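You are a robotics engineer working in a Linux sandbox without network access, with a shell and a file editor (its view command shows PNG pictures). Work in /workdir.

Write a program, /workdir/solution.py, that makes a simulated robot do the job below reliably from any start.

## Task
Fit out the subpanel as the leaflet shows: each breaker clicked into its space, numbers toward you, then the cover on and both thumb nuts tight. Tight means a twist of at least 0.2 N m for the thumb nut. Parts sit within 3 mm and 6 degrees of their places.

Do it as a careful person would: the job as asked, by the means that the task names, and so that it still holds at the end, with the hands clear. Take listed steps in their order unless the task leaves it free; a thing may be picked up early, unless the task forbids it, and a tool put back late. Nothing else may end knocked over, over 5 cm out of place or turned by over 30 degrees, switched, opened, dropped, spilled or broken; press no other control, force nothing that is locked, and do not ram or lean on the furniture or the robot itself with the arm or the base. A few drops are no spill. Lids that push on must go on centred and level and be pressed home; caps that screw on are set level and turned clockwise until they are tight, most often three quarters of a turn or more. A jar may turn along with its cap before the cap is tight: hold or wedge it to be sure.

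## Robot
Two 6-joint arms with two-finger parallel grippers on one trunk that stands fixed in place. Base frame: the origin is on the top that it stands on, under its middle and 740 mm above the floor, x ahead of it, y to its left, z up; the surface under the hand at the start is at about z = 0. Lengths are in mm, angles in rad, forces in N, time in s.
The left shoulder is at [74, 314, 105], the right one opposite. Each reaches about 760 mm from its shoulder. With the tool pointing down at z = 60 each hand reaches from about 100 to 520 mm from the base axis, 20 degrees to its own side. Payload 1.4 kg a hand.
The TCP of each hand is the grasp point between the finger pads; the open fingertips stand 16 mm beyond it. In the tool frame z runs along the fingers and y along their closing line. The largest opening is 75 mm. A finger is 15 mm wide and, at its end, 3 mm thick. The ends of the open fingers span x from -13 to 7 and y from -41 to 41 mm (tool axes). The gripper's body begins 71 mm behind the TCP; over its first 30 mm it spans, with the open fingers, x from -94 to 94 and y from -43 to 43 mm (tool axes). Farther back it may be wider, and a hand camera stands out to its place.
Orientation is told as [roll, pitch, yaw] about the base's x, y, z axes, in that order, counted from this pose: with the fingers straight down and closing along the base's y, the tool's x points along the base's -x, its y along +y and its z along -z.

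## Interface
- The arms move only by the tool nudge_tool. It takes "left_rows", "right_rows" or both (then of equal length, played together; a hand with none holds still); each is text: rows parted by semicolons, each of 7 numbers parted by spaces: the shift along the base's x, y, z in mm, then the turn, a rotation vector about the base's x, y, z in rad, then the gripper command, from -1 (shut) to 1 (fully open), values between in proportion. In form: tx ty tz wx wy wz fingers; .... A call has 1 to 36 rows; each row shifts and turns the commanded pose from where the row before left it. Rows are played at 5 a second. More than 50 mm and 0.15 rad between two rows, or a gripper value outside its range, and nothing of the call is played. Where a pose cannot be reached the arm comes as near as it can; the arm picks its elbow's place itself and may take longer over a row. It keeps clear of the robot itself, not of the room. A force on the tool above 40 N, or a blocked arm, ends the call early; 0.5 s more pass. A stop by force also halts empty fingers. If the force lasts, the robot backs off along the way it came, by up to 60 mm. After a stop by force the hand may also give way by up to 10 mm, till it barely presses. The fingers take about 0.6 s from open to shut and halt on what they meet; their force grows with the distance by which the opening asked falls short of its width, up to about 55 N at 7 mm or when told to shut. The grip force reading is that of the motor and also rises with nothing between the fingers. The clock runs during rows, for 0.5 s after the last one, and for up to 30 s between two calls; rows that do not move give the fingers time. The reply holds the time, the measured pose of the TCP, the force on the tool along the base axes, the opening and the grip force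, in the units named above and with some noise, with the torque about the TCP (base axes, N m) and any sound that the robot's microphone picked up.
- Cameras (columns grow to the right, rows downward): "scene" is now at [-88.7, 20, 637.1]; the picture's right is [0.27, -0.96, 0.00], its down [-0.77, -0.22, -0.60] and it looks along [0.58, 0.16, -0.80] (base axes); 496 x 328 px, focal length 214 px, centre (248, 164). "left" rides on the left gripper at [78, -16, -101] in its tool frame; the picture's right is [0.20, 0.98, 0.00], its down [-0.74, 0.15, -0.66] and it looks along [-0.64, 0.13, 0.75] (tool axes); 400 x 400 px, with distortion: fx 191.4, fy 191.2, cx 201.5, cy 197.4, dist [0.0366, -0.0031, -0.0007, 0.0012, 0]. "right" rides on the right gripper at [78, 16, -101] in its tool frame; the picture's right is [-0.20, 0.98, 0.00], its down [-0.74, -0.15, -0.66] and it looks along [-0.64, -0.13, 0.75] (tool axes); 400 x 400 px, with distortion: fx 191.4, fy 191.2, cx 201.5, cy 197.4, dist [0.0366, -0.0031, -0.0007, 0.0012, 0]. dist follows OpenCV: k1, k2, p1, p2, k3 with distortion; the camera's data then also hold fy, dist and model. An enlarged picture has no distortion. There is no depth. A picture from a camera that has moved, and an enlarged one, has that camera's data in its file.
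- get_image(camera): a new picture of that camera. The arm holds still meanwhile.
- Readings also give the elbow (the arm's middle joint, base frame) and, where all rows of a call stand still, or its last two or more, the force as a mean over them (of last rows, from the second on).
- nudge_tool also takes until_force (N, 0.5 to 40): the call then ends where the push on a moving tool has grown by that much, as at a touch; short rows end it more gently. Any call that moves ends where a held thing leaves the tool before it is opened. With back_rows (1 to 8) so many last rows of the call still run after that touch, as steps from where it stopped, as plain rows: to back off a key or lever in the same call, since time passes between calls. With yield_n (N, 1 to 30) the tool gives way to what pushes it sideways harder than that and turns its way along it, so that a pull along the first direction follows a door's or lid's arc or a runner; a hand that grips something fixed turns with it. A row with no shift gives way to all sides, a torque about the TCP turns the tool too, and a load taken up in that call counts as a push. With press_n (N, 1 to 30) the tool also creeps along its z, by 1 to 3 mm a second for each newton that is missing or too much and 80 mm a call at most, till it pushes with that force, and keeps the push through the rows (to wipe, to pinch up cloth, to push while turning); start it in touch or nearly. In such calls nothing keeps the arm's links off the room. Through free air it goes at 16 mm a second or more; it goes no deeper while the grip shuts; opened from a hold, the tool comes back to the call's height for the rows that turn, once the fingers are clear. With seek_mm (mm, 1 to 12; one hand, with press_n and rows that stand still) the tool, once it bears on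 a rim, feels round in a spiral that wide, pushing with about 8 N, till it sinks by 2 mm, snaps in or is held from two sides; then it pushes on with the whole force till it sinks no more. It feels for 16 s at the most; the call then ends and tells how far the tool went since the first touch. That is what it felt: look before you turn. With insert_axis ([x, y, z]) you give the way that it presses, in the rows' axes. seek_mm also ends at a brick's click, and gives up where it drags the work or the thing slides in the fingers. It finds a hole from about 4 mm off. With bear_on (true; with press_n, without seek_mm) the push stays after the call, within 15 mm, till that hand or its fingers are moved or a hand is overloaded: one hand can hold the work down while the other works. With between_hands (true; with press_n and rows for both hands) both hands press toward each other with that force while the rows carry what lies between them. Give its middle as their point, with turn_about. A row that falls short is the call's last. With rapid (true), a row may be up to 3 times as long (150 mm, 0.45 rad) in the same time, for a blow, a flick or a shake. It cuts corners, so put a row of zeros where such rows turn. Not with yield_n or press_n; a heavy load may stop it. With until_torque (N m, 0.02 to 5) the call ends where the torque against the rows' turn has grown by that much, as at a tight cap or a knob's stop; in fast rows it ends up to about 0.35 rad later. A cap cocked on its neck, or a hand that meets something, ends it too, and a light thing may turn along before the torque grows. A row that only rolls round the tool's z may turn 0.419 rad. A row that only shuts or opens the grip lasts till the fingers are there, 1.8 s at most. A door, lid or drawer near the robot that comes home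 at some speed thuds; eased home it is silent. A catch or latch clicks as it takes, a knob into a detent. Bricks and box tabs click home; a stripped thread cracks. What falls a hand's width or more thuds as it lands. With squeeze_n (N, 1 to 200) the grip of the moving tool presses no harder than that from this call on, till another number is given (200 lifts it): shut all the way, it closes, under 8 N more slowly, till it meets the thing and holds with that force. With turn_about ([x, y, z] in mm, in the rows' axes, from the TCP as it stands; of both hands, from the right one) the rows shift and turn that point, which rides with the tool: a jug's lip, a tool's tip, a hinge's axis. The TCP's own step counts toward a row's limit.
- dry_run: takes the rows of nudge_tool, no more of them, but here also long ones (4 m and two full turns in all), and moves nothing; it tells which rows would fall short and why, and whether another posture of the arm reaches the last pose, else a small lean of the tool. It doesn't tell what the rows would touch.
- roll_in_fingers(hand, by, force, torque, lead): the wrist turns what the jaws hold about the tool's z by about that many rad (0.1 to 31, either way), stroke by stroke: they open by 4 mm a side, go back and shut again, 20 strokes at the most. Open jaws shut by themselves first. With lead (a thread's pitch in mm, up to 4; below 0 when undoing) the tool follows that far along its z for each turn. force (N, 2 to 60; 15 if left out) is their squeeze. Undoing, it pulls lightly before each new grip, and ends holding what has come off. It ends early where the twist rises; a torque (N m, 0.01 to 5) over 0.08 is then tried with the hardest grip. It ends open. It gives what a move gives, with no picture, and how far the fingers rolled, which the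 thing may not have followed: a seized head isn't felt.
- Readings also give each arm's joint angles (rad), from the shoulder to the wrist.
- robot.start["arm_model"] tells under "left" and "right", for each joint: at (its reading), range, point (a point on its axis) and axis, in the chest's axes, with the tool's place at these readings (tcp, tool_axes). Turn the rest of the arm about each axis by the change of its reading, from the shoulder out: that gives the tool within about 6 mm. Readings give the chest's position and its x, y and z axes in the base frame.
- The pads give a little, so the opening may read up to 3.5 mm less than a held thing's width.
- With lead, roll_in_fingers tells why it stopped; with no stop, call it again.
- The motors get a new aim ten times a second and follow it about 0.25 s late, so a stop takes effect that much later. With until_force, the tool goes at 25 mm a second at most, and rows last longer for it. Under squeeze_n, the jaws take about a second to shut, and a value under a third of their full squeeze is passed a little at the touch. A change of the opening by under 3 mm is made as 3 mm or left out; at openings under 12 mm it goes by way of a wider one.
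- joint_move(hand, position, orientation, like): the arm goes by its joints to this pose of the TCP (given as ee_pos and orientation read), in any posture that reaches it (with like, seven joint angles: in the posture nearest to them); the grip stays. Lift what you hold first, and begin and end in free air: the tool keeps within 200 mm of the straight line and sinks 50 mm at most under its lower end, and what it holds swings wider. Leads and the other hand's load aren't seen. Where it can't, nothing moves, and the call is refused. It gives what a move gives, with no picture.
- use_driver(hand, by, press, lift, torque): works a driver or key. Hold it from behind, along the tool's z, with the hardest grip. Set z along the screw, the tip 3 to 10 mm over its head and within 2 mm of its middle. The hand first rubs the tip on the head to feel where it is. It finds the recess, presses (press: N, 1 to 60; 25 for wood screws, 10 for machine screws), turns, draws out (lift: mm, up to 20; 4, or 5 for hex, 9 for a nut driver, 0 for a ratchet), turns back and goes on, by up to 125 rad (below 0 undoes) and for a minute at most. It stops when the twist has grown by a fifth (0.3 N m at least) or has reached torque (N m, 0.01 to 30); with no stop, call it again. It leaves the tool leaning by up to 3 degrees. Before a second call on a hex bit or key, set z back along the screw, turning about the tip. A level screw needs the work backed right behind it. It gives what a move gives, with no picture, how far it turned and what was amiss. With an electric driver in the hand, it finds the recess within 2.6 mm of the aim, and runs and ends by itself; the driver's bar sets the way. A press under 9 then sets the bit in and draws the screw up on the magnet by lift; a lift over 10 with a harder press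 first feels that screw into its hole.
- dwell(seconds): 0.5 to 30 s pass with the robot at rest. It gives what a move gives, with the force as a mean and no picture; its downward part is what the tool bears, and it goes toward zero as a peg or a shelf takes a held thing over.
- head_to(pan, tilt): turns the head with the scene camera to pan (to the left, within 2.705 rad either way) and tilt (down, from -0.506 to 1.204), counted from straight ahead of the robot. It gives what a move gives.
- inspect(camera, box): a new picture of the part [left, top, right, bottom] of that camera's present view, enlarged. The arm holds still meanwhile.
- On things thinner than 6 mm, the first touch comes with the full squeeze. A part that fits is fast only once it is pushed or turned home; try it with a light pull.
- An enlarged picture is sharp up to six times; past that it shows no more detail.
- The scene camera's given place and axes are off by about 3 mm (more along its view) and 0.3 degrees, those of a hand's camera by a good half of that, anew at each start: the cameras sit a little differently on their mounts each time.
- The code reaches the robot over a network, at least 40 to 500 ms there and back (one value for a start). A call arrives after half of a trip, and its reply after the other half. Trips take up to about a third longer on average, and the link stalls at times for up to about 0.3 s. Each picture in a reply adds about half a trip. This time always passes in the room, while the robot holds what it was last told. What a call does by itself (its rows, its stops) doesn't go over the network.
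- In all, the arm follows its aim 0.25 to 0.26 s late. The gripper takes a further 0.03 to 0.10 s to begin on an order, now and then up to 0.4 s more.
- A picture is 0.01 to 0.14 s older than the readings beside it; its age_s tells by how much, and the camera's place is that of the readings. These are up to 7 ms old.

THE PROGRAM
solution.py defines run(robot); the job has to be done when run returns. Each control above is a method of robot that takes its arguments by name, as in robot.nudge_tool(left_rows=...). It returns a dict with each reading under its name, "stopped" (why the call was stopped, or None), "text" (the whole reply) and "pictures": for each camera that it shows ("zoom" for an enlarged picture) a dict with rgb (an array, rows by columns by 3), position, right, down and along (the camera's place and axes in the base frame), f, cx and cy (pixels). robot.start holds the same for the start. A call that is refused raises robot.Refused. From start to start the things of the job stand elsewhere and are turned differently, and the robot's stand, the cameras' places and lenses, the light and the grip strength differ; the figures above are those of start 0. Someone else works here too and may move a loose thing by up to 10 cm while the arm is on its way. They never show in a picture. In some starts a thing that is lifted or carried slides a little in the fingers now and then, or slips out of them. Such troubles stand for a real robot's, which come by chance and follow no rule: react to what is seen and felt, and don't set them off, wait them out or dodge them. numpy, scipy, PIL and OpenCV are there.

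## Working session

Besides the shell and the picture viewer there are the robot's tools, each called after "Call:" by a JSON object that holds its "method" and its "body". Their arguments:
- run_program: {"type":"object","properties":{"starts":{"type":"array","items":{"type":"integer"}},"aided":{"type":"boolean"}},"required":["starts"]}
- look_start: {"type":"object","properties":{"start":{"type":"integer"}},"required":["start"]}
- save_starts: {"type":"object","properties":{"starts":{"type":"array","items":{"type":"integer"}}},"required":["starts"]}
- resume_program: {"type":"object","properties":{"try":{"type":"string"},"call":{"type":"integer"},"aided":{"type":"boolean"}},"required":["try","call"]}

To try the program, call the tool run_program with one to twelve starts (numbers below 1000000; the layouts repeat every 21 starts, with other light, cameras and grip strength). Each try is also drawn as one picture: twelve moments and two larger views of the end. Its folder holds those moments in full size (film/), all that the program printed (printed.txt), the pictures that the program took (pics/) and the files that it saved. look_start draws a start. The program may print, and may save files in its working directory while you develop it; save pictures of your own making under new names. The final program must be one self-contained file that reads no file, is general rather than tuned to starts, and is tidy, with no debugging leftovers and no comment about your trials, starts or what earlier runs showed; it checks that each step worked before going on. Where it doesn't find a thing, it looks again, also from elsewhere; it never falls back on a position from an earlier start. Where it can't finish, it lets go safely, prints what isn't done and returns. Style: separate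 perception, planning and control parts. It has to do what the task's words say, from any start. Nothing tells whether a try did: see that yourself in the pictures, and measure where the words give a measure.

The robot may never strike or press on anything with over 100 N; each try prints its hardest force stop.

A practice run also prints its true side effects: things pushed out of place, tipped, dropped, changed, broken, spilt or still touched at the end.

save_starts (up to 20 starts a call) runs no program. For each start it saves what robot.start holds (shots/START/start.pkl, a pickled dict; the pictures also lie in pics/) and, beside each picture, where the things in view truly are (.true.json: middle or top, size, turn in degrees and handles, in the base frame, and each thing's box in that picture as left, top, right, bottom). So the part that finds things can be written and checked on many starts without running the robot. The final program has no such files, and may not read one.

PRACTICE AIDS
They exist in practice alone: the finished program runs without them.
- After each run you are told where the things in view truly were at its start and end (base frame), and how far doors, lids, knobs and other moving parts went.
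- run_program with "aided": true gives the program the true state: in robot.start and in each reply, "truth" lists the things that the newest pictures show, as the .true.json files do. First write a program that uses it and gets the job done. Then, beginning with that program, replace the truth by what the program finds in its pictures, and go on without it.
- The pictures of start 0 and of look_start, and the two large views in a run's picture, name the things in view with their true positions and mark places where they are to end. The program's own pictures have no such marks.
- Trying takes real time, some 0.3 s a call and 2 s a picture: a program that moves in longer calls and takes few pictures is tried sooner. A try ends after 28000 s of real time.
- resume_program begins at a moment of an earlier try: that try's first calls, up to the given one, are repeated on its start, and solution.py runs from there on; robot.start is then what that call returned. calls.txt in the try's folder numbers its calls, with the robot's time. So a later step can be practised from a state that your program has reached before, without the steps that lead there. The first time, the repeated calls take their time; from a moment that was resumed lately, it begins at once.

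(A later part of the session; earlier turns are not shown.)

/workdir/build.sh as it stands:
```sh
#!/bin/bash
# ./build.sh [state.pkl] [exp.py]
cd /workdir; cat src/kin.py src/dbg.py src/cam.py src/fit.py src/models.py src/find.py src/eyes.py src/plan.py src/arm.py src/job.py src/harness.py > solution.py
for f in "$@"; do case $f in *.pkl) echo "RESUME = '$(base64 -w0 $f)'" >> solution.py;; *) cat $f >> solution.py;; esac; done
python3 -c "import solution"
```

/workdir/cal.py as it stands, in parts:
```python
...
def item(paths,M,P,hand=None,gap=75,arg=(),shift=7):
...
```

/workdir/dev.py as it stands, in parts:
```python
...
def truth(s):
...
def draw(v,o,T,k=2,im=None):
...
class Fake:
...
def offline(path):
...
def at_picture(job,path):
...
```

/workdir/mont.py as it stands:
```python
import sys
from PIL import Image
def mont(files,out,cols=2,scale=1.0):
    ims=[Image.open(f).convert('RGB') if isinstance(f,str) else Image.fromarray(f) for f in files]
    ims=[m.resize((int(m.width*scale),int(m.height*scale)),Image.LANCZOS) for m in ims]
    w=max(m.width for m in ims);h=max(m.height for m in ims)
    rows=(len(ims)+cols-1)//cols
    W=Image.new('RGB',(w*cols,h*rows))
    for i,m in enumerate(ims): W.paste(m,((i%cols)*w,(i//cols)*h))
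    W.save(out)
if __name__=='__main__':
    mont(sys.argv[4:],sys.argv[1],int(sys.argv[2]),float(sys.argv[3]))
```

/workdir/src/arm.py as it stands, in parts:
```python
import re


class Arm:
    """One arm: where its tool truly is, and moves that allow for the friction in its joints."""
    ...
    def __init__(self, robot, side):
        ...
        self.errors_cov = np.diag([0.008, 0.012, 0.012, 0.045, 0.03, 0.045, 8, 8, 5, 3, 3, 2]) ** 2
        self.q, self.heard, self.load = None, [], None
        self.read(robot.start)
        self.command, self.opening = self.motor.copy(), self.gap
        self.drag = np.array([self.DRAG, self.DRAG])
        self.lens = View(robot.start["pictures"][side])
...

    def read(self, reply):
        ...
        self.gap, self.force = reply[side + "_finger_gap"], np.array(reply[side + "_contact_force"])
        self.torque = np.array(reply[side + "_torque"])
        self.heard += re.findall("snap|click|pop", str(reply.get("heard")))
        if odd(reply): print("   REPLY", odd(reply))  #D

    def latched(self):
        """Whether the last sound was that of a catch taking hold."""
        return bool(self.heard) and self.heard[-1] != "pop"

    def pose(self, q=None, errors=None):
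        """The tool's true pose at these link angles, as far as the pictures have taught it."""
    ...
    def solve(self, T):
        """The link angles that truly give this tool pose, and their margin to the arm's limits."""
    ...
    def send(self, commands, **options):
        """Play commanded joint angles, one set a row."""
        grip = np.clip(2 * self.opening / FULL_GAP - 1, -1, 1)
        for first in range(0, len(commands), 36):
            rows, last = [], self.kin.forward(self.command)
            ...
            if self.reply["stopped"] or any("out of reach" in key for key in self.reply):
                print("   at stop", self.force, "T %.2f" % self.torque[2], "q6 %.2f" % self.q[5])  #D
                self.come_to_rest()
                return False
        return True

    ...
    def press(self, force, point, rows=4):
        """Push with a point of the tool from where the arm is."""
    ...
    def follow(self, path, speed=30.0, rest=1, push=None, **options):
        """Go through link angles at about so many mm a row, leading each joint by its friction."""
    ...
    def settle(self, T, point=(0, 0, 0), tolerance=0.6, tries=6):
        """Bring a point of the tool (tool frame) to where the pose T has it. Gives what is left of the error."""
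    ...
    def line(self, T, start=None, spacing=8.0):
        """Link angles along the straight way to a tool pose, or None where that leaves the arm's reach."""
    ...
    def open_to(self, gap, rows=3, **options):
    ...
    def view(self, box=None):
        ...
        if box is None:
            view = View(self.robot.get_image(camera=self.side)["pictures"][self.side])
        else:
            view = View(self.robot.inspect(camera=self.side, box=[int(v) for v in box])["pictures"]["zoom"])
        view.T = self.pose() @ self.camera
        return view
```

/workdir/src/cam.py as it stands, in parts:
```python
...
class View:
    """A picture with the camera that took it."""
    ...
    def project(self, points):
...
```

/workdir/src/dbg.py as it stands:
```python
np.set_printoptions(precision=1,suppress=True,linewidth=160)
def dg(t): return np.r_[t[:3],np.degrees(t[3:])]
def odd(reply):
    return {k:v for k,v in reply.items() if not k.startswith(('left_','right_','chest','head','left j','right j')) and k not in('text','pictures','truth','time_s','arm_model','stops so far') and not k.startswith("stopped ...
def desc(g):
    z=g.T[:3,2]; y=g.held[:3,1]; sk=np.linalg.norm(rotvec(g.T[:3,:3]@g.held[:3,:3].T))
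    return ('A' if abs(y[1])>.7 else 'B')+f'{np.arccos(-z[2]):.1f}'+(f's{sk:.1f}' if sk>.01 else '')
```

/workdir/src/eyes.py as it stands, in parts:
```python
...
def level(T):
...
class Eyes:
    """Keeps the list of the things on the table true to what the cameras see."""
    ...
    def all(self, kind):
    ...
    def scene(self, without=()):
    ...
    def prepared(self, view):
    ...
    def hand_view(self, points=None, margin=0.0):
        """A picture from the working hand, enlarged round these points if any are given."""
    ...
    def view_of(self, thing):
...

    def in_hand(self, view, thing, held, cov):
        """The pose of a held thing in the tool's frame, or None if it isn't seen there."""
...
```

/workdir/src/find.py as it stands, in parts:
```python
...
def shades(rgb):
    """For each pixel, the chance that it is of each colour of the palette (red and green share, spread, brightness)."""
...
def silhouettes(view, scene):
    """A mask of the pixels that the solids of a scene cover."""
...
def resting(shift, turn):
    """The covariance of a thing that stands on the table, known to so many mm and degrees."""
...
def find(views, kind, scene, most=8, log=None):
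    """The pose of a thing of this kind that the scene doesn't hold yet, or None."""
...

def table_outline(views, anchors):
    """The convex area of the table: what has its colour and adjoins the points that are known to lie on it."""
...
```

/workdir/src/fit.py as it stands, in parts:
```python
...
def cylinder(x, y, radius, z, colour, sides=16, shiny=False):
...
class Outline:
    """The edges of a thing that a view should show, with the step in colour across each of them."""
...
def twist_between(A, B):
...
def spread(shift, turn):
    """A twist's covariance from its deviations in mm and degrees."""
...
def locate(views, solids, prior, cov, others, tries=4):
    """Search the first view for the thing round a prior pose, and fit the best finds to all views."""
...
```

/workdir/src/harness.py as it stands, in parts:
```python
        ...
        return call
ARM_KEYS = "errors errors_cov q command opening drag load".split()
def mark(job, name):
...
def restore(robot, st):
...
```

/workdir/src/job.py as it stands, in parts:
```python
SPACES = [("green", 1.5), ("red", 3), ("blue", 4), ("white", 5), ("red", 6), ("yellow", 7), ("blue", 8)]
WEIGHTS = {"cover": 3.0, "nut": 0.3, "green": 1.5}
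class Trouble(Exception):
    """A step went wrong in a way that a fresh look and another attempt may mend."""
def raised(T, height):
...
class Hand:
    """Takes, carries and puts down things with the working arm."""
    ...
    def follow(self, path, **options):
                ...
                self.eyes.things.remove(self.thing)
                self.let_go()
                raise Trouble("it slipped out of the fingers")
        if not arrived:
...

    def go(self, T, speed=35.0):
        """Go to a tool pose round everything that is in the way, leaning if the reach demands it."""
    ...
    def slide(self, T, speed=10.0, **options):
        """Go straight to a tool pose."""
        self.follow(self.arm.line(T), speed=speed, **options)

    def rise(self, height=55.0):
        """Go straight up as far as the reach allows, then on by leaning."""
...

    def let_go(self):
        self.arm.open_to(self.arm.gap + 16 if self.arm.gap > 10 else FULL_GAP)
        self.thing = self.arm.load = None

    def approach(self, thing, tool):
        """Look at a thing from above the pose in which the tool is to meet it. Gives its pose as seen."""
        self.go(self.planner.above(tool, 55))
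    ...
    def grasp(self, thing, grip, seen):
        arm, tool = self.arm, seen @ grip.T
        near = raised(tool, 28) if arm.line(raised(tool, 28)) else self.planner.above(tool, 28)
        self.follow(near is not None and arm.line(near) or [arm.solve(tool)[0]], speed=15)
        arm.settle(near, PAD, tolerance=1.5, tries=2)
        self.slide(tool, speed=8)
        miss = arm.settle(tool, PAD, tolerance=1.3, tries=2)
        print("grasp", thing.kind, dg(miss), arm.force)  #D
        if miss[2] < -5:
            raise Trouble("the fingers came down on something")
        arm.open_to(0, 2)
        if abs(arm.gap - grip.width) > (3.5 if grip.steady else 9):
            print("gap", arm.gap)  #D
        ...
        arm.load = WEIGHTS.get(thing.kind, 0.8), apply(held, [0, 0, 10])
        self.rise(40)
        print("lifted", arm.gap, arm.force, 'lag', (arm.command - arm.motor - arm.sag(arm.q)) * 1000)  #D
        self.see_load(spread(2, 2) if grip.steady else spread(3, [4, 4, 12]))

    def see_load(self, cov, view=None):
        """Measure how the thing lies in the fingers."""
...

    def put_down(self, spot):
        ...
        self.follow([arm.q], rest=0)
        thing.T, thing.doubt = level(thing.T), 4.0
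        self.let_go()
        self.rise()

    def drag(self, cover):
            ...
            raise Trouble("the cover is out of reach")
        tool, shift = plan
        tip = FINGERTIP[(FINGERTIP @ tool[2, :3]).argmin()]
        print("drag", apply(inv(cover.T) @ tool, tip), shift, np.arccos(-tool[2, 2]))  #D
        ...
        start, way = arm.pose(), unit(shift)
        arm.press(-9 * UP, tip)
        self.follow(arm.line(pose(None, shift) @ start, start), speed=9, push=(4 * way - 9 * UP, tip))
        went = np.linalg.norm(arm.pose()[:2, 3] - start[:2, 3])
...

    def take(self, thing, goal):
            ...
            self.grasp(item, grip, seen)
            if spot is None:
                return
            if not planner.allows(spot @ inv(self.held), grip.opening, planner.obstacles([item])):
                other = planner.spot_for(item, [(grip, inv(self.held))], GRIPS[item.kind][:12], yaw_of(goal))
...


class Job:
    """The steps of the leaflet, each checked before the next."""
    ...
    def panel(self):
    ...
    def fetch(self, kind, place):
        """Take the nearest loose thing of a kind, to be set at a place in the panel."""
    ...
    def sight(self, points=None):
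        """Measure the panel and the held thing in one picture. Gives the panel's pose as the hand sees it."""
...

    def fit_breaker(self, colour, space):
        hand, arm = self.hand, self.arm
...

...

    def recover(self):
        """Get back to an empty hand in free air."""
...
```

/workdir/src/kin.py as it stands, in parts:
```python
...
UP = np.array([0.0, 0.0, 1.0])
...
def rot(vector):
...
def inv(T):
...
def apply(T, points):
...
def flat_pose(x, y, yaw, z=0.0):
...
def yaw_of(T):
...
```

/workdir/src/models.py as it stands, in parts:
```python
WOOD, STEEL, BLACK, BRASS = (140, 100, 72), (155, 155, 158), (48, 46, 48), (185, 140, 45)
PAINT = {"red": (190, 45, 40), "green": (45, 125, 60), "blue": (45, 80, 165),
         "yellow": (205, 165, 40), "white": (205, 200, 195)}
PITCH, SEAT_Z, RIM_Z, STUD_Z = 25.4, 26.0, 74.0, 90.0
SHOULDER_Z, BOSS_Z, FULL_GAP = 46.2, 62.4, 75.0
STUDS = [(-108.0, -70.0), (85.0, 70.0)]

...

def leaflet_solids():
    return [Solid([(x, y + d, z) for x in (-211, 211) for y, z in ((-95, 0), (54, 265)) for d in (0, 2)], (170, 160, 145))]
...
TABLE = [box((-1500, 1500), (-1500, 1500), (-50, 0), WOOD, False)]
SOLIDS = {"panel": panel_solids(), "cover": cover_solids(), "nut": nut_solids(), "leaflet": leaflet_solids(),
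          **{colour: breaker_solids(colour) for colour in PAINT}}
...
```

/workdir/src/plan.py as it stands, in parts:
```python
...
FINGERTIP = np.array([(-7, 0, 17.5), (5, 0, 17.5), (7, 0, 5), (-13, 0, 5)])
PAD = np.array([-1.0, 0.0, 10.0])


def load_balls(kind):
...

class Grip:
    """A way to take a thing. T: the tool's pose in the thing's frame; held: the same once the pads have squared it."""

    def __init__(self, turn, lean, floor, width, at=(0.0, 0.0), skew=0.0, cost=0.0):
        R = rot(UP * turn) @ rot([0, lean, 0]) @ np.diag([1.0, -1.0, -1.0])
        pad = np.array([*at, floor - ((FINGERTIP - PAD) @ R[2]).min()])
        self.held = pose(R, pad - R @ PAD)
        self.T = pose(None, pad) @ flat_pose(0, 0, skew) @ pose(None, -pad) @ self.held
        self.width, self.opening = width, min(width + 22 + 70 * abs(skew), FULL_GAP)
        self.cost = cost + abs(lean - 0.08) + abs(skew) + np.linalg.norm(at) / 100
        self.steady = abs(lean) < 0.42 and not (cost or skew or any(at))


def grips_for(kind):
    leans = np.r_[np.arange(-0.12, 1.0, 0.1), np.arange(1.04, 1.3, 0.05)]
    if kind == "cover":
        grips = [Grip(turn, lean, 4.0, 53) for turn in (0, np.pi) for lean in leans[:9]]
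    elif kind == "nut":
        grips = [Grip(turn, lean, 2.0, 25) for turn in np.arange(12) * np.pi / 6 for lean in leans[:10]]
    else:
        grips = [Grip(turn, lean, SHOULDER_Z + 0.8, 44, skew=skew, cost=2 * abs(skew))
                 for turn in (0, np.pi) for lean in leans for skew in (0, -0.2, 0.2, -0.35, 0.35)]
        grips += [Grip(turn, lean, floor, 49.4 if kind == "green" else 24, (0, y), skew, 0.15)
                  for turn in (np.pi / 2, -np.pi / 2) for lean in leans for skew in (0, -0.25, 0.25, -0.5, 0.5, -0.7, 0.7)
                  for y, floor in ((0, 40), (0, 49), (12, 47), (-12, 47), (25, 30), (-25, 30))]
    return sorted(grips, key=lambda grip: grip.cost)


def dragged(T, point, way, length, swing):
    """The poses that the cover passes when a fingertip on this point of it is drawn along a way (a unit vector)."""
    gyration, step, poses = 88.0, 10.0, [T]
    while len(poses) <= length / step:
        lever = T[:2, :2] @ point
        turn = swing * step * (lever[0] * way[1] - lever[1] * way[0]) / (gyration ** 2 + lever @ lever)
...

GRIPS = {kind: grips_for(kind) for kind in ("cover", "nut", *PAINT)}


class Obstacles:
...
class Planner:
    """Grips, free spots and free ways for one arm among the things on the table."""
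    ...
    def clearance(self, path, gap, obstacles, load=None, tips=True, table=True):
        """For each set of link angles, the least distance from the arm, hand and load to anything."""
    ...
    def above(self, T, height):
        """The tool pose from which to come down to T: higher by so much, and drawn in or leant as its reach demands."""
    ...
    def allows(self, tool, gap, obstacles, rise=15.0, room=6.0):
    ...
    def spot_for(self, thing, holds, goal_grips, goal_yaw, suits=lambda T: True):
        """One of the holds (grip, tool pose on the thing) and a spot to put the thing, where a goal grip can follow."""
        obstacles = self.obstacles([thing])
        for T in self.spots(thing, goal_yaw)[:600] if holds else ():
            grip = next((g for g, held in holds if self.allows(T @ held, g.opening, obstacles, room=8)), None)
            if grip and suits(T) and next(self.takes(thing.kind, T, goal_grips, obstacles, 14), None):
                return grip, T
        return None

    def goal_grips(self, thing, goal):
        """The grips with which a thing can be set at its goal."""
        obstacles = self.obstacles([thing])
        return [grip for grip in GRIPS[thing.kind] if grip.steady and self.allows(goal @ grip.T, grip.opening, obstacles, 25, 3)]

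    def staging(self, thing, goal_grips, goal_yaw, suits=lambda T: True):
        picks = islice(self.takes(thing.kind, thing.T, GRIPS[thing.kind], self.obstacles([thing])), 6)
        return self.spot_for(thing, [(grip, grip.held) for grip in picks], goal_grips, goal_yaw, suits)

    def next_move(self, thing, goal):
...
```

```bash
cd /workdir; cut -c1-220 runs/018_start0/printed.txt | head -22
```

```text
nut 0.779926252079273 [-2.2  1.1 -1.8 -0.3  0.3 -0. ]
  set pad [-0.3  0.6 13.1] F [-4.5  0.8 -2. ] T -0.03 q6 0.75 gap 44.2 0.0
sq 20 tq 0.15 pad [-0.7  2.6 14. ] F [ 5.8 -2.2  1.7] T 0.21 q6 0.03 gap 24.9 20.1
  set pad [-0.4  0.4 14.5] F [-6.8  1.5 -2. ] T -0.05 q6 0.75 gap 44.0 0.1
sq 20 tq 0.30 pad [ 0.3  2.5 14.1] F [ 5.  -1.   1.5] T 0.24 q6 0.03 gap 24.9 20.5
  set pad [-0.3 -0.4 14.7] F [-6.   2.  -2.7] T -0.06 q6 0.75 gap 44.0 0.0
   REPLY {'stopped': 'stopped in row 4 (left hand): the torque grew by the amount asked; the commanded pose is now the measured one'}
   at stop [ 0.1  0.8 -0.2] T -0.11 q6 0.72
sq 35 tq 0.30 pad [-1.4  0.5 14.3] F [ 0.2 -0.4  0.2] T 0.08 q6 0.72 gap 24.4 33.1
  set pad [-0.1 -0.1 14.3] F [-6.3  1.2 -2.8] T -0.06 q6 0.74 gap 44.5 0.1
sq 35 tq 0.45 pad [-0.3  2.7 14.3] F [ 5.5 -1.8  1. ] T 0.42 q6 0.05 gap 24.4 33.0
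  set pad [ 0.3  0.1 14.1] F [-6.4  1.2 -2.2] T -0.05 q6 0.75 gap 44.5 0.2
   REPLY {'stopped': 'stopped in row 4 (left hand): the torque grew by the amount asked; the commanded pose is now the measured one'}
   at stop [ 0.6 -0.1  0.8] T -0.13 q6 0.72
sq 200 tq 0.30 pad [ 0.6  0.2 14. ] F [-0.4  0.4  0.3] T 0.07 q6 0.72 gap 23.8 54.5
  set pad [-0.4 -0.  13.9] F [-5.7  1.4 -2.5] T -0.05 q6 0.75 gap 44.0 0.1
   REPLY {'stopped': 'stopped in row 5 (left hand): the torque grew by the amount asked; the commanded pose is now the measured one'}
   at stop [ 0.7 -0.1  1.1] T 0.00 q6 0.66
sq 200 tq 0.50 pad [-0.2  1.  14.1] F [ 0.6 -0.9 -0.2] T 0.06 q6 0.66 gap 24.1 55.2
  set pad [ 0.  -0.5 13.6] F [-6.7  1.3 -2.6] T -0.05 q6 0.75 gap 44.0 0.1
   REPLY {'stopped': 'stopped in row 4 (left hand): the torque grew by the amount asked; the commanded pose is now the measured one'}
   at stop [-0.7  1.3  1.2] T -0.18 q6 0.65
```

```bash
cd /workdir
python3 - <<'E'
import re
p='src/arm.py'; s=open(p).read()
s=s.replace("import re\n\n\n","")
s=s.replace("self.q, self.heard, self.load = None, [], None","self.q, self.load, self.snaps, self.pops = None, None, 0, 0")
s=s.replace('''        self.torque = np.array(reply[side + "_torque"])
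        self.heard += re.findall("snap|click|pop", str(reply.get("heard")))
        if odd(reply): print("   REPLY", odd(reply))  #D

    def latched(self):
        """Whether the last sound was that of a catch taking hold."""
        return bool(self.heard) and self.heard[-1] != "pop"
''','''        self.listen(reply)

    def listen(self, reply):
        """Count the sounds of catches taking hold and letting go."""
        self.snaps += str(reply.get("heard")).count("snap")
        self.pops += str(reply.get("heard")).count("pop")
        if odd(reply): print("   REPLY", odd(reply))  #D
''')
s=s.replace('''                print("   at stop", self.force, "T %.2f" % self.torque[2], "q6 %.2f" % self.q[5])  #D
''','''                self.halt = self.reply["stopped"] or "out of reach"
''')
s=s.replace('''        grip = np.clip(2 * self.opening / FULL_GAP - 1, -1, 1)
''','''        grip, self.halt = np.clip(2 * self.opening / FULL_GAP - 1, -1, 1), ""
''')
s=s.replace('''        """Play commanded joint angles, one set a row."""''','''        """Play commanded joint angles, one set a row. Gives whether all were played; if not, halt tells why."""''')
s=s.replace('''            view = View(self.robot.get_image(camera=self.side)["pictures"][self.side])
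        else:
            view = View(self.robot.inspect(camera=self.side, box=[int(v) for v in box])["pictures"]["zoom"])
''','''            reply = self.robot.get_image(camera=self.side)
        else:
            reply = self.robot.inspect(camera=self.side, box=[int(v) for v in box])
        self.listen(reply)
        view = View(reply["pictures"][self.side if box is None else "zoom"])
''')
s=s.replace("        self.command, self.opening = self.motor.copy(), self.gap\n","        self.command, self.opening, self.halt = self.motor.copy(), self.gap, \"\"\n")
open(p,'w').write(s)

p='src/dbg.py'; s=open(p).read()
s=s.replace("'arm_model',","'arm_model','age_s','camera',")
open(p,'w').write(s)
p='src/harness.py'; s=open(p).read()
s=s.replace('opening drag load"','opening drag load snaps pops"')
open(p,'w').write(s)

p='src/models.py'; s=open(p).read()
s=s.replace("SHOULDER_Z, BOSS_Z, FULL_GAP = 46.2, 62.4, 75.0","SHOULDER_Z, BOSS_Z, FULL_GAP = 46.2, 62.4, 75.0\nTIGHT_Z, THREAD_Z = 77.0, 83.0")
s=s.replace('''def leaflet_solids():''','''def stud_solids():
    return [cylinder(0, 0, 3, (RIM_Z, STUD_Z - 0.7), STEEL, 16, True), cylinder(0, 0, 2.3, (RIM_Z, STUD_Z), (235,) * 3, 12, True)]


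def leaflet_solids():''')
open(p,'w').write(s)

p='src/plan.py'; s=open(p).read()
a=s.index("class Grip:"); b=s.index("def dragged(")
s=s[:a]+'''class Grip:
    """A way to take a thing. T: the tool's pose in the thing's frame; held: the same once the pads have squared it.
    Steady grips are those with which the thing may be fitted."""

    def __init__(self, turn, lean, floor, width, at=(0.0, 0.0), skew=0.0, cost=0.0, steady=False):
        R = rot(UP * turn) @ rot([0, lean, 0]) @ np.diag([1.0, -1.0, -1.0])
        self.tip = FINGERTIP[(FINGERTIP @ R[2]).argmin()]
        pad = np.array([*at, floor - (self.tip - PAD) @ R[2]])
        self.held = pose(R, pad - R @ PAD)
        self.T = pose(None, pad) @ flat_pose(0, 0, skew) @ pose(None, -pad) @ self.held
        self.width, self.opening = width, min(width + 22 + 70 * abs(skew), FULL_GAP)
        self.cost, self.steady = cost + abs(lean - 0.14) + abs(skew), steady


def grips_for(kind):
    """A breaker is held off its middle, so that the fingers stay clear of its neighbour in the panel."""
    upright, leaning = np.arange(-0.12, 0.4, 0.1), np.r_[np.arange(0.48, 1.0, 0.1), np.arange(1.04, 1.3, 0.05)]
    if kind == "cover":
        grips = [Grip(turn, lean, 4.0, 53, steady=lean < 0.4) for turn in (0, np.pi) for lean in [*upright, *leaning[:3]]]
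    elif kind == "nut":
        grips = [Grip(turn, lean, 4.0, 25, steady=lean < 0.4) for turn in TURNS for lean in [*upright, *leaning[:4]]]
    else:
        grips = [Grip(turn, lean, SHOULDER_Z + 1.2, 44, (3, 0), steady=True) for turn in (0, np.pi) for lean in upright]
        grips += [Grip(turn, lean, SHOULDER_Z + 0.8, 44, skew=skew, cost=0.25 + 2 * abs(skew))
                  for turn in (0, np.pi) for lean in [*upright, *leaning] for skew in (0, -0.2, 0.2, -0.35, 0.35)]
        grips += [Grip(turn, lean, floor, 49.4 if kind == "green" else 24, (0, y), skew, 0.15 + abs(y) / 100)
                  for turn in (np.pi / 2, -np.pi / 2) for lean in [*upright, *leaning]
                  for skew in (0, -0.25, 0.25, -0.5, 0.5, -0.7, 0.7)
                  for y, floor in ((0, 40), (0, 49), (12, 47), (-12, 47), (25, 30), (-25, 30))]
    return sorted(grips, key=lambda grip: grip.cost)


'''+s[b:]
s=s.replace("PAD = np.array([-1.0, 0.0, 10.0])\n","PAD = np.array([-1.0, 0.0, 10.0])\nTURNS = np.arange(12) * np.pi / 6\n")
s=s.replace('''GRIPS = {kind: grips_for(kind) for kind in ("cover", "nut", *PAINT)}
''','''GRIPS = {kind: grips_for(kind) for kind in ("cover", "nut", *PAINT)}
TWISTING = [Grip(0, lean, 5.0, 25) for lean in (0.24, 0.34, 0.12, 0.44, 0.0)]
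''')
s=s.replace('''        obstacles = self.obstacles([thing])
        return [grip for grip in GRIPS[thing.kind] if grip.steady and self.allows(goal @ grip.T, grip.opening, obstacles, 25, 3)]
''','''        obstacles = self.obstacles([thing])
        goals = [goal @ flat_pose(0, 0, turn) for turn in (TURNS if thing.kind == "nut" else [0])]
        return [grip for grip in GRIPS[thing.kind]
                if grip.steady and any(self.allows(T @ grip.T, grip.opening, obstacles, 25, 3) for T in goals)]

    def stroke(self, nut, seat, held, gap):
        """The longest clockwise turn that the tool can give a nut round its seat: the nut's poses along it."""
        obstacles, runs = self.obstacles([nut]), [[]]
        poses = [seat @ flat_pose(0, 0, turn) for turn in np.arange(0, 2 * np.pi, 0.1)]
        for T, (q, margin) in sorted(((T, self.arm.solve(T @ held)) for T in poses), key=lambda step: -step[1][0][5]):
            if margin > 0.04 and abs(q[5]) < 1.8 and self.clearance(q, gap, obstacles, tips=False)[0] > 5:
                runs[-1].append(T)
            else:
                runs.append([])
        return max(runs, key=len)
''')
open(p,'w').write(s)

p='src/eyes.py'; s=open(p).read()
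s=s.replace('''    def in_hand(self, view''','''    def sight_stud(self, view, foot, held):
        """Where a stud stands that was expected at the pose foot (on the table beneath it)."""
        others = self.scene(self.all("panel") + [held]) + view.robot + [(SOLIDS[held.kind], held.T)]
        fit = locate([view], stud_solids(), foot, spread([1, 1, 0.1], 0.01), lambda _: others)
        print("stud", round(fit.support, 2), fit.count, dg(twist_between(foot, fit.T)))  #D
        return fit.T if fit.support > 0.5 and fit.count > 15 else foot

    def in_hand(self, view''')
open(p,'w').write(s)

p='src/job.py'; s=open(p).read()
s=s.replace('''        near = raised(tool, 28) if arm.line(raised(tool, 28)) else self.planner.above(tool, 28)
        self.follow(near is not None and arm.line(near) or [arm.solve(tool)[0]], speed=15)
        arm.settle(near, PAD, tolerance=1.5, tries=2)
        self.slide(tool, speed=8)
        miss = arm.settle(tool, PAD, tolerance=1.3, tries=2)
''','''        near = raised(tool, 28) if arm.line(raised(tool, 28)) else self.planner.above(tool, 28)
        self.slide(near, speed=15)
        arm.settle(near, PAD, tolerance=1.5, tries=2)
        self.slide(raised(tool, 4), speed=8)
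        arm.settle(raised(tool, 4), PAD, tolerance=1.1, tries=3)
        self.slide(tool, speed=5)
        miss = apply(tool, PAD) - apply(arm.pose(), PAD)
''')
s=s.replace('''print("grasp", thing.kind, dg(miss), arm.force)''','''print("grasp", thing.kind, miss, arm.force)''')
s=s.replace('''        self.follow(self.arm.line(T), speed=speed, **options)
''','''        self.follow(None if T is None else self.arm.line(T), speed=speed, **options)
''')
s=s.replace('''            if spot is None:
                return
            if not planner.allows''','''            off = apply(inv(self.held), PAD) - apply(grip.held, PAD)
            print("  off", off)  #D
            if spot is None and (item.kind not in PAINT or off[0] > -3.5 and off[2] < 6):
                return
            spot = level(seen) if spot is None else spot
            if not planner.allows''')
s=s.replace('''        tool, shift = plan
        tip = FINGERTIP[(FINGERTIP @ tool[2, :3]).argmin()]''','''        tool, shift = plan
        tip = FINGERTIP[(FINGERTIP @ tool[2, :3]).argmin()]''')
s=s.replace("        arm.press(-9 * UP, tip)\n","        arm.press(-6 * UP, tip)\n")
a=s.index("    def fit_breaker(self"); b=s.index("    def recover(self):")
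s=s[:a]+'''    def align(self, place, points=None, tolerance=0.8):
        """Bring the held thing to a pose over the panel, looking as often as needed. Gives the panel's pose as seen."""
        hand, seen = self.hand, self.sight(points)
        for _ in range(3):
            self.arm.settle(seen @ place @ inv(hand.held), hand.held[:3, 3], tolerance=0.8 * tolerance, tries=5)
            seen = self.sight(points)
            miss = twist_between(seen @ place, self.arm.pose() @ hand.held)
            print("  aligned", dg(miss))  #D
            if np.abs(miss[:2]).max() < tolerance:
                break
        return seen

    def fit_breaker(self, colour, space):
        hand, arm = self.hand, self.arm
        place = pose(None, ((space - 4.5) * PITCH, 0, SEAT_Z))
        breaker = self.fetch(colour, place)
        aside = pose(None, (min(space - 1.5, 1) * 11, 0, 0))
        hand.go(raised(self.panel.T @ aside @ place, 88) @ inv(hand.held))
        hand.go(raised(self.sight() @ aside @ place, 28) @ inv(hand.held), speed=15)
        region = apply(place, [(x, y, z) for x in (-45, 45) for y in (-66, 66) for z in (0, 80)])
        for _ in range(4):
            seat = self.align(raised(place, 20), region) @ place
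            miss = hand.lower(seat, 3)
            if miss[2] < 5:
                grip = hand.grip
                hand.let_go(6)
                if hand.press_home(seat @ grip.T, grip.tip):
                    break
                hand.close(breaker, grip, seat)
            hand.slide(raised(seat, 24) @ inv(hand.held))
        else:
            raise Trouble(f"the {colour} breaker doesn't click into its space")
        breaker.T, breaker.fitted = self.panel.T @ place, True
        hand.rise(45)
        self.press_loose_breakers(grip)

    def press_loose_breakers(self, grip):
        """If a catch was heard to let go, press on the fitted breakers until it takes hold again."""
        hand, arm = self.hand, self.arm
        fitted = sorted((thing for thing in self.eyes.things if thing.fitted and thing.kind in PAINT),
                        key=lambda thing: -apply(inv(self.panel.T), thing.T[:3, 3])[0])
        for breaker in fitted:
            tool = self.planner.above(breaker.T @ grip.T, 35)
            if arm.snaps - arm.pops < len(fitted) and tool is not None:
                hand.go(tool)
                tool = self.sight() @ inv(self.panel.T) @ breaker.T @ grip.T
                arm.settle(raised(tool, 20), PAD, tolerance=1.0)
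                hand.press_home(tool, grip.tip)
                hand.rise(45)
        arm.snaps, arm.pops = len(fitted), 0

    def fit_cover(self):
        hand, arm = self.hand, self.arm
        place = pose(None, (0, 0, RIM_Z))
        cover = self.fetch("cover", place)
        mark(self, "cover_in_hand")  #D
        hand.go(raised(self.panel.T @ place, 45) @ inv(hand.held), speed=20)
        for x, y in ((0, 0), (0, 0), (1.3, 0), (-1.3, 0), (0, 1.3), (0, -1.3)):
            seat = self.align(pose(None, (x, y, 26)) @ place, tolerance=0.7) @ pose(None, (x, y, 0)) @ place
            miss = hand.lower(seat, 5)
            if miss[2] < 6 and np.abs(miss[3:5]).max() < 0.03:
                break
            hand.slide(raised(seat, 28) @ inv(hand.held))
        else:
            raise Trouble("the cover doesn't go over its studs")
        hand.let_go()
        cover.T = self.panel.T @ place
        hand.rise(45)
        cover.fitted = True
        self.sight()

    def start_nut(self, stud):
        """Set a nut on a stud and turn it till the thread takes it. Gives the nut and its seat."""
        hand, arm, eyes = self.hand, self.arm, self.eyes
        nut = self.fetch("nut", flat_pose(*stud, 0, THREAD_Z))
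        mark(self, "nut_in_hand")  #D
        hover = self.planner.stroke(nut, self.panel.T @ flat_pose(*stud, 0, STUD_Z + 15), inv(hand.held), 25)
        if not hover:
            raise Trouble("the stud is out of reach")
        place = flat_pose(*stud, yaw_of(inv(self.panel.T) @ hover[len(hover) // 8]))
        hand.go(raised(self.panel.T @ place, STUD_Z + 28) @ inv(hand.held))
        for x, y in ((0, 0), (0, 0), (1.5, 0), (-1.5, 0), (0, 1.5), (0, -1.5)):
            foot = self.align(raised(place, STUD_Z + 14), tolerance=1.5) @ place
            view = eyes.hand_view(apply(foot, [(0, 0, TIGHT_Z), (0, 0, STUD_Z + 35)]), 12)
            hand.see_load(spread([1, 1, 0.5], 0.7), view)
            foot = eyes.sight_stud(view, foot, nut)
            aim = foot @ pose(None, (x, y, 0))
            arm.settle(raised(aim, STUD_Z + 5) @ inv(hand.held), hand.held[:3, 3], tolerance=0.6, tries=4)
            hand.lower(raised(aim, THREAD_Z), 0)
            turns = self.planner.stroke(nut, raised(aim, THREAD_Z), inv(hand.held), 25)
            path = [q for q in (arm.solve(T @ inv(hand.held))[0] for T in turns) if q[5] < arm.q[5] - 0.05]
            hand.follow(path, push=(-4 * UP, hand.held[:3, 3]))
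            miss = apply(inv(raised(foot, THREAD_Z)), nut.T[:3, 3])
            print("  started", miss, len(path))  #D
            if np.linalg.norm(miss[:2]) < 6 and miss[2] < 3:
                hand.let_go(19)
                nut.T, nut.fitted = self.panel.T @ flat_pose(*stud, 0, THREAD_Z), True
                return nut
            hand.rise(20)
            hand.go(raised(self.panel.T @ place, STUD_Z + 20) @ inv(hand.held))
        raise Trouble("the nut doesn't go onto its stud")

    def fit_nut(self, stud):
        seat = self.panel.T @ flat_pose(*stud, 0, TIGHT_Z)
        on = [nut for nut in self.eyes.all("nut") if nut.fitted and np.linalg.norm(nut.T[:2, 3] - seat[:2, 3]) < 20]
        nut = on[0] if on else self.start_nut(stud)
        mark(self, "nut_started")  #D
        self.hand.tighten(nut, self.panel.T @ flat_pose(*stud, 0, TIGHT_Z))

    def steps(self):
        yield "finding the parts", self.prepare
        for colour, space in SPACES:
            yield f"the {colour} breaker in space {int(space)}", lambda: self.fit_breaker(colour, space)
        yield "the cover", self.fit_cover
        for name, stud in zip(("first", "second"), STUDS):
            yield f"the {name} thumb nut", lambda: self.fit_nut(stud)

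'''+s[b:]

# hand parts
s=s.replace('''    def let_go(self):
        self.arm.open_to(self.arm.gap + 16 if self.arm.gap > 10 else FULL_GAP)
        self.thing = self.arm.load = None
''','''    def let_go(self, wider=16.0):
        """Ease off and open the fingers."""
        arm = self.arm
        self.thing = arm.load = None
        arm.follow([arm.q], rest=0)
        arm.open_to(min(arm.gap + wider, FULL_GAP) if arm.gap > 10 else 60, 2)
''')
s=s.replace('''                self.let_go()
                raise Trouble("it slipped''','''                self.let_go()
                raise Trouble("it slipped''')
a=s.index("        arm.open_to(0, 2)\n        if abs(arm.gap - grip.width)"); b=s.index("        self.rise(40)\n        print(\"lifted\"")
s=s[:a]+"        self.close(thing, grip, seen)\n"+s[b:]
s=s.replace('''    def see_load(self, cov, view=None):''','''    def close(self, thing, grip, seen):
        """Shut the fingers on a thing that lies at the pose seen."""
        arm = self.arm
        arm.open_to(0, 2)
        if abs(arm.gap - grip.width) > (3.5 if grip.steady else 9):
            print("gap", arm.gap)  #D
            arm.open_to(grip.opening)
            raise Trouble("the grip missed")
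        held = inv(arm.pose()) @ seen @ grip.T @ inv(grip.held)
        held[1, 3] = inv(grip.held)[1, 3]
        self.thing, self.grip, self.held = thing, grip, held
        arm.load = WEIGHTS.get(thing.kind, 0.8), apply(held, [0, 0, 10])

    def lower(self, seat, beyond):
        """Lower the held thing gently onto a seat. Gives how far off the seat it came to rest."""
        self.slide(raised(seat, -beyond) @ inv(self.held), speed=6)
        miss = twist_between(seat, self.thing.T)
        print("  down", dg(miss), self.arm.force)  #D
        return miss

    def press_home(self, tool, tip):
        """Press on a breaker's shoulders with both fingertips, harder and harder. Gives whether it clicked."""
        arm, before = self.arm, self.arm.snaps
        self.slide(raised(tool, -3), speed=5)
        for force in (14, 20, 25, 30, 34, 36, 36):
            if arm.snaps == before:
                arm.press(-force * UP, tip, 3)
                print("  press", force, dg(twist_between(tool, arm.pose())), arm.force)  #D
        for force in (10, 0):
            arm.press(-force * UP, tip, 2)
        return arm.snaps > before

    def tighten(self, nut, seat):
        """Turn a nut clockwise, stroke by stroke, until it has twice stopped the twist at once, down on its seat."""
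        arm, planner = self.arm, self.planner
        grip, turns = max(((grip, planner.stroke(nut, seat, grip.T, 44)) for grip in TWISTING), key=lambda way: len(way[1]) // 4)
        if len(turns) < 6:
            raise Trouble("the nut can't be turned from here")
        if np.linalg.norm(apply(arm.pose(), PAD) - apply(seat @ grip.T, PAD)) > 15:
            arm.open_to(44, 1)
            self.go(planner.above(turns[-1] @ grip.T, 30))
        shift, stops, turned = np.zeros(3), 0, 0.0
        for count in range(int(70 / (0.1 * len(turns)))):
            tools = [pose(None, shift) @ T @ grip.T for T in turns]
            path = [arm.solve(T)[0] for T in tools]
            self.follow([q for q in path[::-1] if q[5] > arm.q[5]] or path[:1])
            if count % 4 == 0 or stops:
                seen = self.eyes.look_at_nut(nut, raised(seat, max(THREAD_Z - TIGHT_Z - turned / (2 * np.pi), 0)))
                if seen is None:
                    self.eyes.things.remove(nut)
                    raise Trouble("the nut isn't on its stud")
                shift = (seen[:3, 3] - seat[:3, 3]) * [1, 1, 0]
                tools = [pose(None, shift) @ T @ grip.T for T in turns]
                path = [arm.solve(T)[0] for T in tools]
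            arm.settle(tools[0], PAD, tolerance=2.0, tries=2)
            arm.open_to(0, 2)
            if abs(arm.gap - grip.width) < 3.5:
                start = arm.q[5]
                arm.follow(path, rest=0, until_torque=0.33, push=(-3.0 * UP * (turned < 4), PAD))
                turned += start - arm.q[5]
                stops = stops + 1 if "torque" in arm.halt and (stops == 0 or start - arm.q[5] < 0.4) else 0
                print("  stroke", count, "%.1f" % turned, stops, arm.gap, apply(inv(seat) @ arm.pose(), PAD))  #D
            self.let_go(44 - arm.gap)
            if stops == 2:
                nut.T = seat
                return self.rise(45)
        raise Trouble("the nut doesn't come tight")

    def see_load(self, cov, view=None):''')
s=s.replace('''        arm.load = None
        self.follow([arm.q], rest=0)
        thing.T, thing.doubt = level(thing.T), 4.0
''','''        thing.T, thing.doubt = level(thing.T), 4.0
''')
s=s.replace("arm.open_to(min(arm.gap + wider, FULL_GAP) if arm.gap > 10 else 60, 2)","arm.open_to(min(max(arm.gap + wider, 38), FULL_GAP), 2)")
open(p,'w').write(s)

p='src/eyes.py'; s=open(p).read()
s=s.replace('''    def in_hand(self, view''','''    def look_at_nut(self, nut, T):
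        """The pose of a nut on its stud, expected at T, or None if it isn't there."""
        nut.T, nut.doubt = T, 3.0
        view = self.view_of(nut)
        fit = self.fit(view, nut, spread([1.5, 1.5, 2], 0.1))
        print("nut", round(fit.support, 2), fit.count, dg(twist_between(T, fit.T)))  #D
        return fit.T if fit.support > 0.45 and fit.count > 20 else None

    def in_hand(self, view''')
open(p,'w').write(s)
E
./build.sh; cat > t9.py <<'E'
from dev import *
job=offline('runs/016_start0/state_nut_down_380.pkl') if False else None
st=pickle.loads(zlib.decompress(open('runs/016_start0/state_nut_down_380.pkl','rb').read()))
job=restore(Fake(st['start']),st); job.arm.gap=24.6
v=at_picture(job,'runs/016_start0/pics/426_zoom.png')
foot=job.panel.T@flat_pose(*STUDS[0],0)
job.hand.see_load(spread(1,1),v)
T=job.eyes.sight_stud(v,pose(None,(job.hand.thing.T[:3,3]-foot[:3,3])*[1,1,0])@foot,job.hand.thing)
oth=job.eyes.scene([job.panel])+v.robot
im=draw(v,Outline(v,stud_solids(),T,oth,spacing=3),T,2)
Image.fromarray(im[100:450,250:600]).resize((700,700)).save('/tmp/m.png')
E
python3 t9.py
```

```text
in hand 0.88 172 [ 0.1  0.1 -0.   0.3 -0.1  0.2]
stud 0.78 57 [-0.3  0.7 -0.  -0.  -0.  -0. ]
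```

View /tmp/m.png

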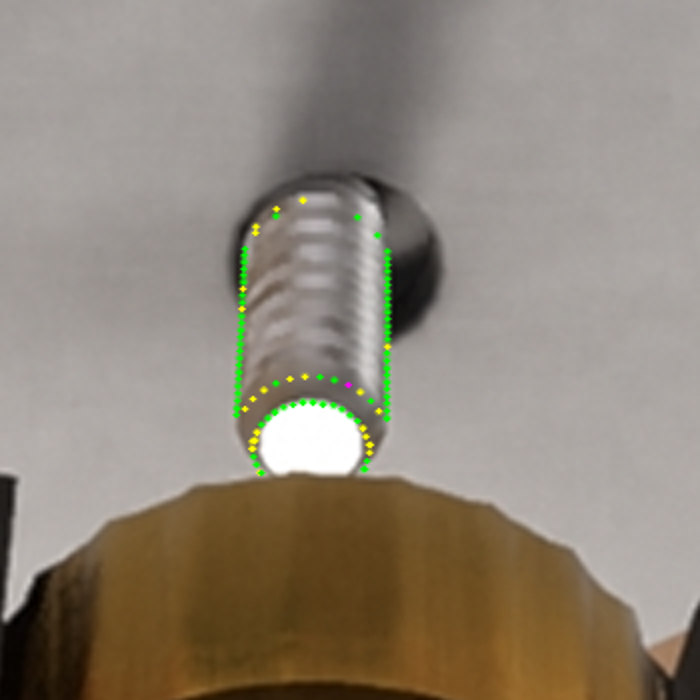

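```bash
cd /workdir && sed -i 's/(RIM_Z, STUD_Z - 0.7), STEEL, 16, True), cylinder(0, 0, 2.3,/(RIM_Z, STUD_Z - 1), STEEL, 16, True), cylinder(0, 0, 2.05,/' src/models.py
cd runs/014_start14/pics; ls *png | head -14 | tr '\n' ' '; python3 /workdir/mont.py /tmp/m.png 2 1.5 $(ls *scene.png | head -3 | tail -2); cat /workdir/t3.py
```

```text
000_left.png 000_right.png 000_scene.png 002_scene.png 003_zoom.png 004_zoom.png 005_zoom.png 006_zoom.png 008_scene.png 009_zoom.png 010_zoom.png 011_zoom.png 012_zoom.png 016_right.png from dev import *
import time
names={'kitchen subpanel':'panel','panel cover':'cover','thumb nut':'nut','subpanel leaflet':'leaflet'}
def arm_scene(kin,q):
    p=kin.points; L=kin.links(q); w=apply(kin.tool,kin.wrist)
    return [([capsule(p[1],p[2],48)],L[1]),([capsule(p[2],p[3],48)],L[2]),([capsule(p[3],w,48)],L[3]),
      (gripper_solids(75)+[capsule(np.array([-44,0,-120.]),kin.wrist,42)],kin.forward(q)),
      ([box((-45,45),(-105,105),(0,22),None),cylinder(0,0,50,(0,130),None,8)],pose(None,kin.base))]
POLE=(MAST,np.eye(4))
for s in map(int,sys.argv[1:]):
    t0=time.time()
    st=pickle.load(open(f'shots/{s%21}/start.pkl','rb'))
    rob=[POLE]
    for side in('left','right'):
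        k=Kinematics(st['arm_model'][side],np.array(st['chest position'])); rob+=arm_scene(k,np.array([-1.7,-0.1,1.65,1.3,np.pi/2,0]))
    fs=sorted(glob.glob(f'runs/009_start{s}/pics/0*_*.png'))[3:]
    vs=[lv(f) for f in fs]
    for v in vs: v.shades=shades(v.blurred(0.7)); v.robot=rob
    th=[(names.get(k,k.split()[0]),T) for k,v in truth(s).items() for T in v]
    scene=[]; out=[]
    for kind in 'leaflet panel cover green red red blue blue yellow white nut nut'.split():
        log=[]
        T=find([v for v,f in zip(vs,fs) if ('scene' in f)==(kind in LARGE)],kind,scene,log=log)
        if T is None: print('  MISSING',s,kind,[TT[:2,3] for k,TT in th if k==kind],[(*l[1].round().tolist(),*l[2:]) for l in log[:5]]); continue
        e=min((twist_between(TT,T) for k,TT in th if k==kind),key=lambda e:np.hypot(*e[:2]))
        scene.append((SOLIDS[kind],T))
        bad=np.hypot(*e[:2])>22 or (kind!='nut' and abs(e[5])>.15)
        b=max(log,key=lambda l:l[2]+l[4]/2)
        out.append(f'{kind[:3]}{len(log)}:{b[2]}/{b[4]}')
        if bad: print('  BAD',s,kind,e[[0,1,5]]*[1,1,57],[(*l[1].round().tolist(),*l[2:]) for l in log[:5]])
    print(s,round(time.time()-t0),' '.join(out))
```

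View /tmp/m.png

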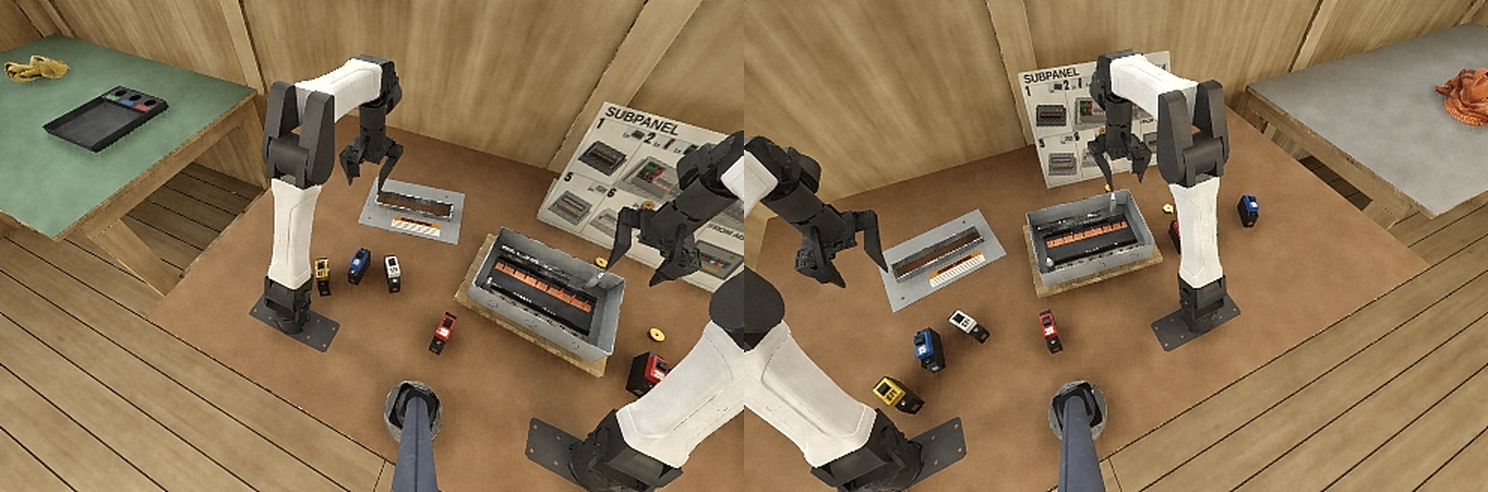

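```bash
cd /workdir && ls shots | tr '\n' ' ' && python3 - <<'E'
p='src/find.py'; s=open(p).read()
s=s.replace('''def table_outline(''','''def find_leaflet(views, scene):
    """The pose in which the leaflet's sheet best covers what looks like paper, or None."""
    u, v = np.meshgrid(np.linspace(-1.25, 1.25, 11), np.linspace(-0.25, 1.25, 10))
    points = np.stack([211 * u, 149 * v - 95, 265 * v], -1).reshape(-1, 3)
    inside = ((np.abs(u) < 0.9) & (np.abs(v - 0.5) < 0.45)).ravel()
    outside = ((np.abs(u) > 1.1) | (np.abs(v - 0.5) > 0.55)).ravel()
    maps = [cv2.GaussianBlur((2 * (view.shades["paper"] + view.shades["steel"]) + view.shades["black"] - 0.8)
                             * (1 - silhouettes(view, scene + view.robot)), (0, 0), 1.5) for view in views]

    def scores(places):
        at = points @ rot(places[:, 2:] * UP).transpose(0, 2, 1) + places[:, None] * [1, 1, 0]
        seen = sum(cv2.remap(image, *view.project(at).astype(np.float32).transpose(2, 0, 1), cv2.INTER_LINEAR)
                   for view, image in zip(views, maps))
        return seen[:, inside].mean(1) - 0.4 * seen[:, outside].mean(1)

    random = np.random.default_rng(0)
    places = random.uniform([100, -800, -1.2], [1000, 800, 1.2], (20000, 3))
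    places[:, 2] += np.arctan2(places[:, 1], places[:, 0]) - np.pi / 2
    for step in (30, 15, 7):
        places = np.repeat(places[np.argsort(-scores(places))[:60]], 60, 0) + random.normal(size=(3600, 3)) * [step, step, step / 200]
    T = flat_pose(*places[scores(places).argmax()])
    fit = locate(views, SOLIDS["leaflet"], T, resting(12, 3), lambda _: scene + views[0].robot + [(TABLE, np.eye(4))])
    print("leaflet", T[:2, 3], round(np.degrees(yaw_of(T))), round(scores(places).max(), 2), round(fit.support, 2), fit.count)  #D
    return None if scores(places).max() < 0.15 * len(views) else flat_pose(*fit.T[:2, 3], yaw_of(fit.T))


def table_outline(''')
open(p,'w').write(s)
E
cat > t3.py <<'E'
from dev import *
import time
names={'kitchen subpanel':'panel','panel cover':'cover','thumb nut':'nut','subpanel leaflet':'leaflet'}
def err(s,kind,T):
    if T is None: return 'MISSING'
    th=[T for k,v in truth(s).items() for T in v if names.get(k,k.split()[0])==kind]
    e=min((twist_between(TT,T) for TT in th),key=lambda e:np.hypot(*e[:2]))
    return (e[[0,1,5]]*[1,1,57]).round()
if __name__=='__main__':
  for s in map(int,sys.argv[1:]):
    t0=time.time()
    st=pickle.load(open(f'shots/{s}/start.pkl','rb'))
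    job=Job(Fake(st)); v=job.eyes.prepared(View(st['pictures']['scene']))
    P=find([v],'panel',[])
    sc=[] if P is None else [(SOLIDS['panel'],P)]
    L=find_leaflet([v],sc)
    if L is not None: sc.append((SOLIDS['leaflet'],L))
    C=find([v],'cover',sc)
    print(s,err(s,'panel',P),err(s,'leaflet',L),err(s,'cover',C),round(time.time()-t0))
E
python3 t3.py 0 1 2 3 4 5 6 7 8 9 > /tmp/a & python3 t3.py 10 11 12 13 14 15 17 18 19 > /tmp/b; wait; cat /tmp/a /tmp/b | paste - -
```

```text
0 1 10 11 12 13 14 15 17 18 19 2 3 4 5 6 7 8 9 leaflet [ 564.6 -125.7] -126 1.28 0.96 78	0 [ 5. -0.  0.] [4. 0. 0.] [ 6. -0.  1.] 3
leaflet [583.7 -96.9] -126 1.19 0.76 77	1 [-6.  1.  0.] [-5. 10.  2.] [-11.   9.   0.] 2
leaflet [558.1 -48. ] -141 1.36 0.97 105	2 [-8.  0. -0.] [-10.  -3.  -0.] [-10.  -1.   0.] 2
leaflet [629.4 -82.4] -12 1.08 0.51 91	3 [-2.  6. -0.] [-91. -38. 120.] [-5.  6.  0.] 3
leaflet [579.8 -63.8] -153 1.42 0.96 99	4 [-6. -3. -0.] [-7. -5.  0.] [-10.  -2.  -0.] 2
leaflet [ 599.3 -113.3] -141 1.23 0.95 80	5 [ 1. -1.  0.] [-4.  3.  1.] [-2. -2.  1.] 2
leaflet [580.3 -92. ] -130 1.34 0.89 96	6 [-8.  2. -1.] [-6.  8.  0.] [-14.   5.   0.] 2
leaflet [505.   -4.6] -133 1.33 0.92 129	7 [-1. -3. -1.] [-1. -6. -0.] [-1. -4.  1.] 3
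leaflet [ 587.7 -105.3] -143 1.25 0.84 74	8 [ 3. -7. -0.] [  6. -13.  -1.] [ 8. -4.  0.] 2
leaflet [544.4 -18. ] -144 1.36 0.98 102	9 [ 3. -4.  0.] [ 0. -2.  1.] [ 0. -2.  0.] 3
leaflet [434.4  -2.9] -134 1.33 0.95 111	10 [ 2. -3.  0.] [ 0. -2.  1.] [ 1. -6.  0.] 3
leaflet [480.1 -40.7] -152 1.43 0.96 133	11 [ 2. -4. -0.] [ 2. -5.  0.] [ 4. -5.  1.] 3
leaflet [545.4  51.6] -127 1.35 0.98 121	12 [-1.  3. -0.] [-2.  3.  0.] [-1.  0.  0.] 2
leaflet [676.3 -73. ] -136 1.2 0.96 92	13 [3. 1. 0.] [-2.  6.  1.] [1. 1. 0.] 2
leaflet [ 755.1 -256.6] 172 0.87 0.54 43	14 [ 5. -1. -0.] [-109.   87.  -90.] [ 5. -1.  0.] 3
leaflet [599.4  31.6] -132 1.45 0.98 134	15 [-3. -3.  1.] [-8. -3.  1.] [-8. -6.  0.] 3
leaflet [673.7 -75.5] -37 1.38 0.95 109	17 [-7. -2.  0.] [-5. -3.  0.] [-5. -2.  0.] 2
leaflet [577.3 -81.9] -8 1.09 0.47 106	18 [-2. -2. -1.] [-122.   -6.  115.] [-6. -0. -1.] 5
leaflet [630.8 -62.6] -125 1.4 0.86 76	19 [-5.  1. -0.] [-2.  8.  1.] [-8.  7. -1.] 2
```

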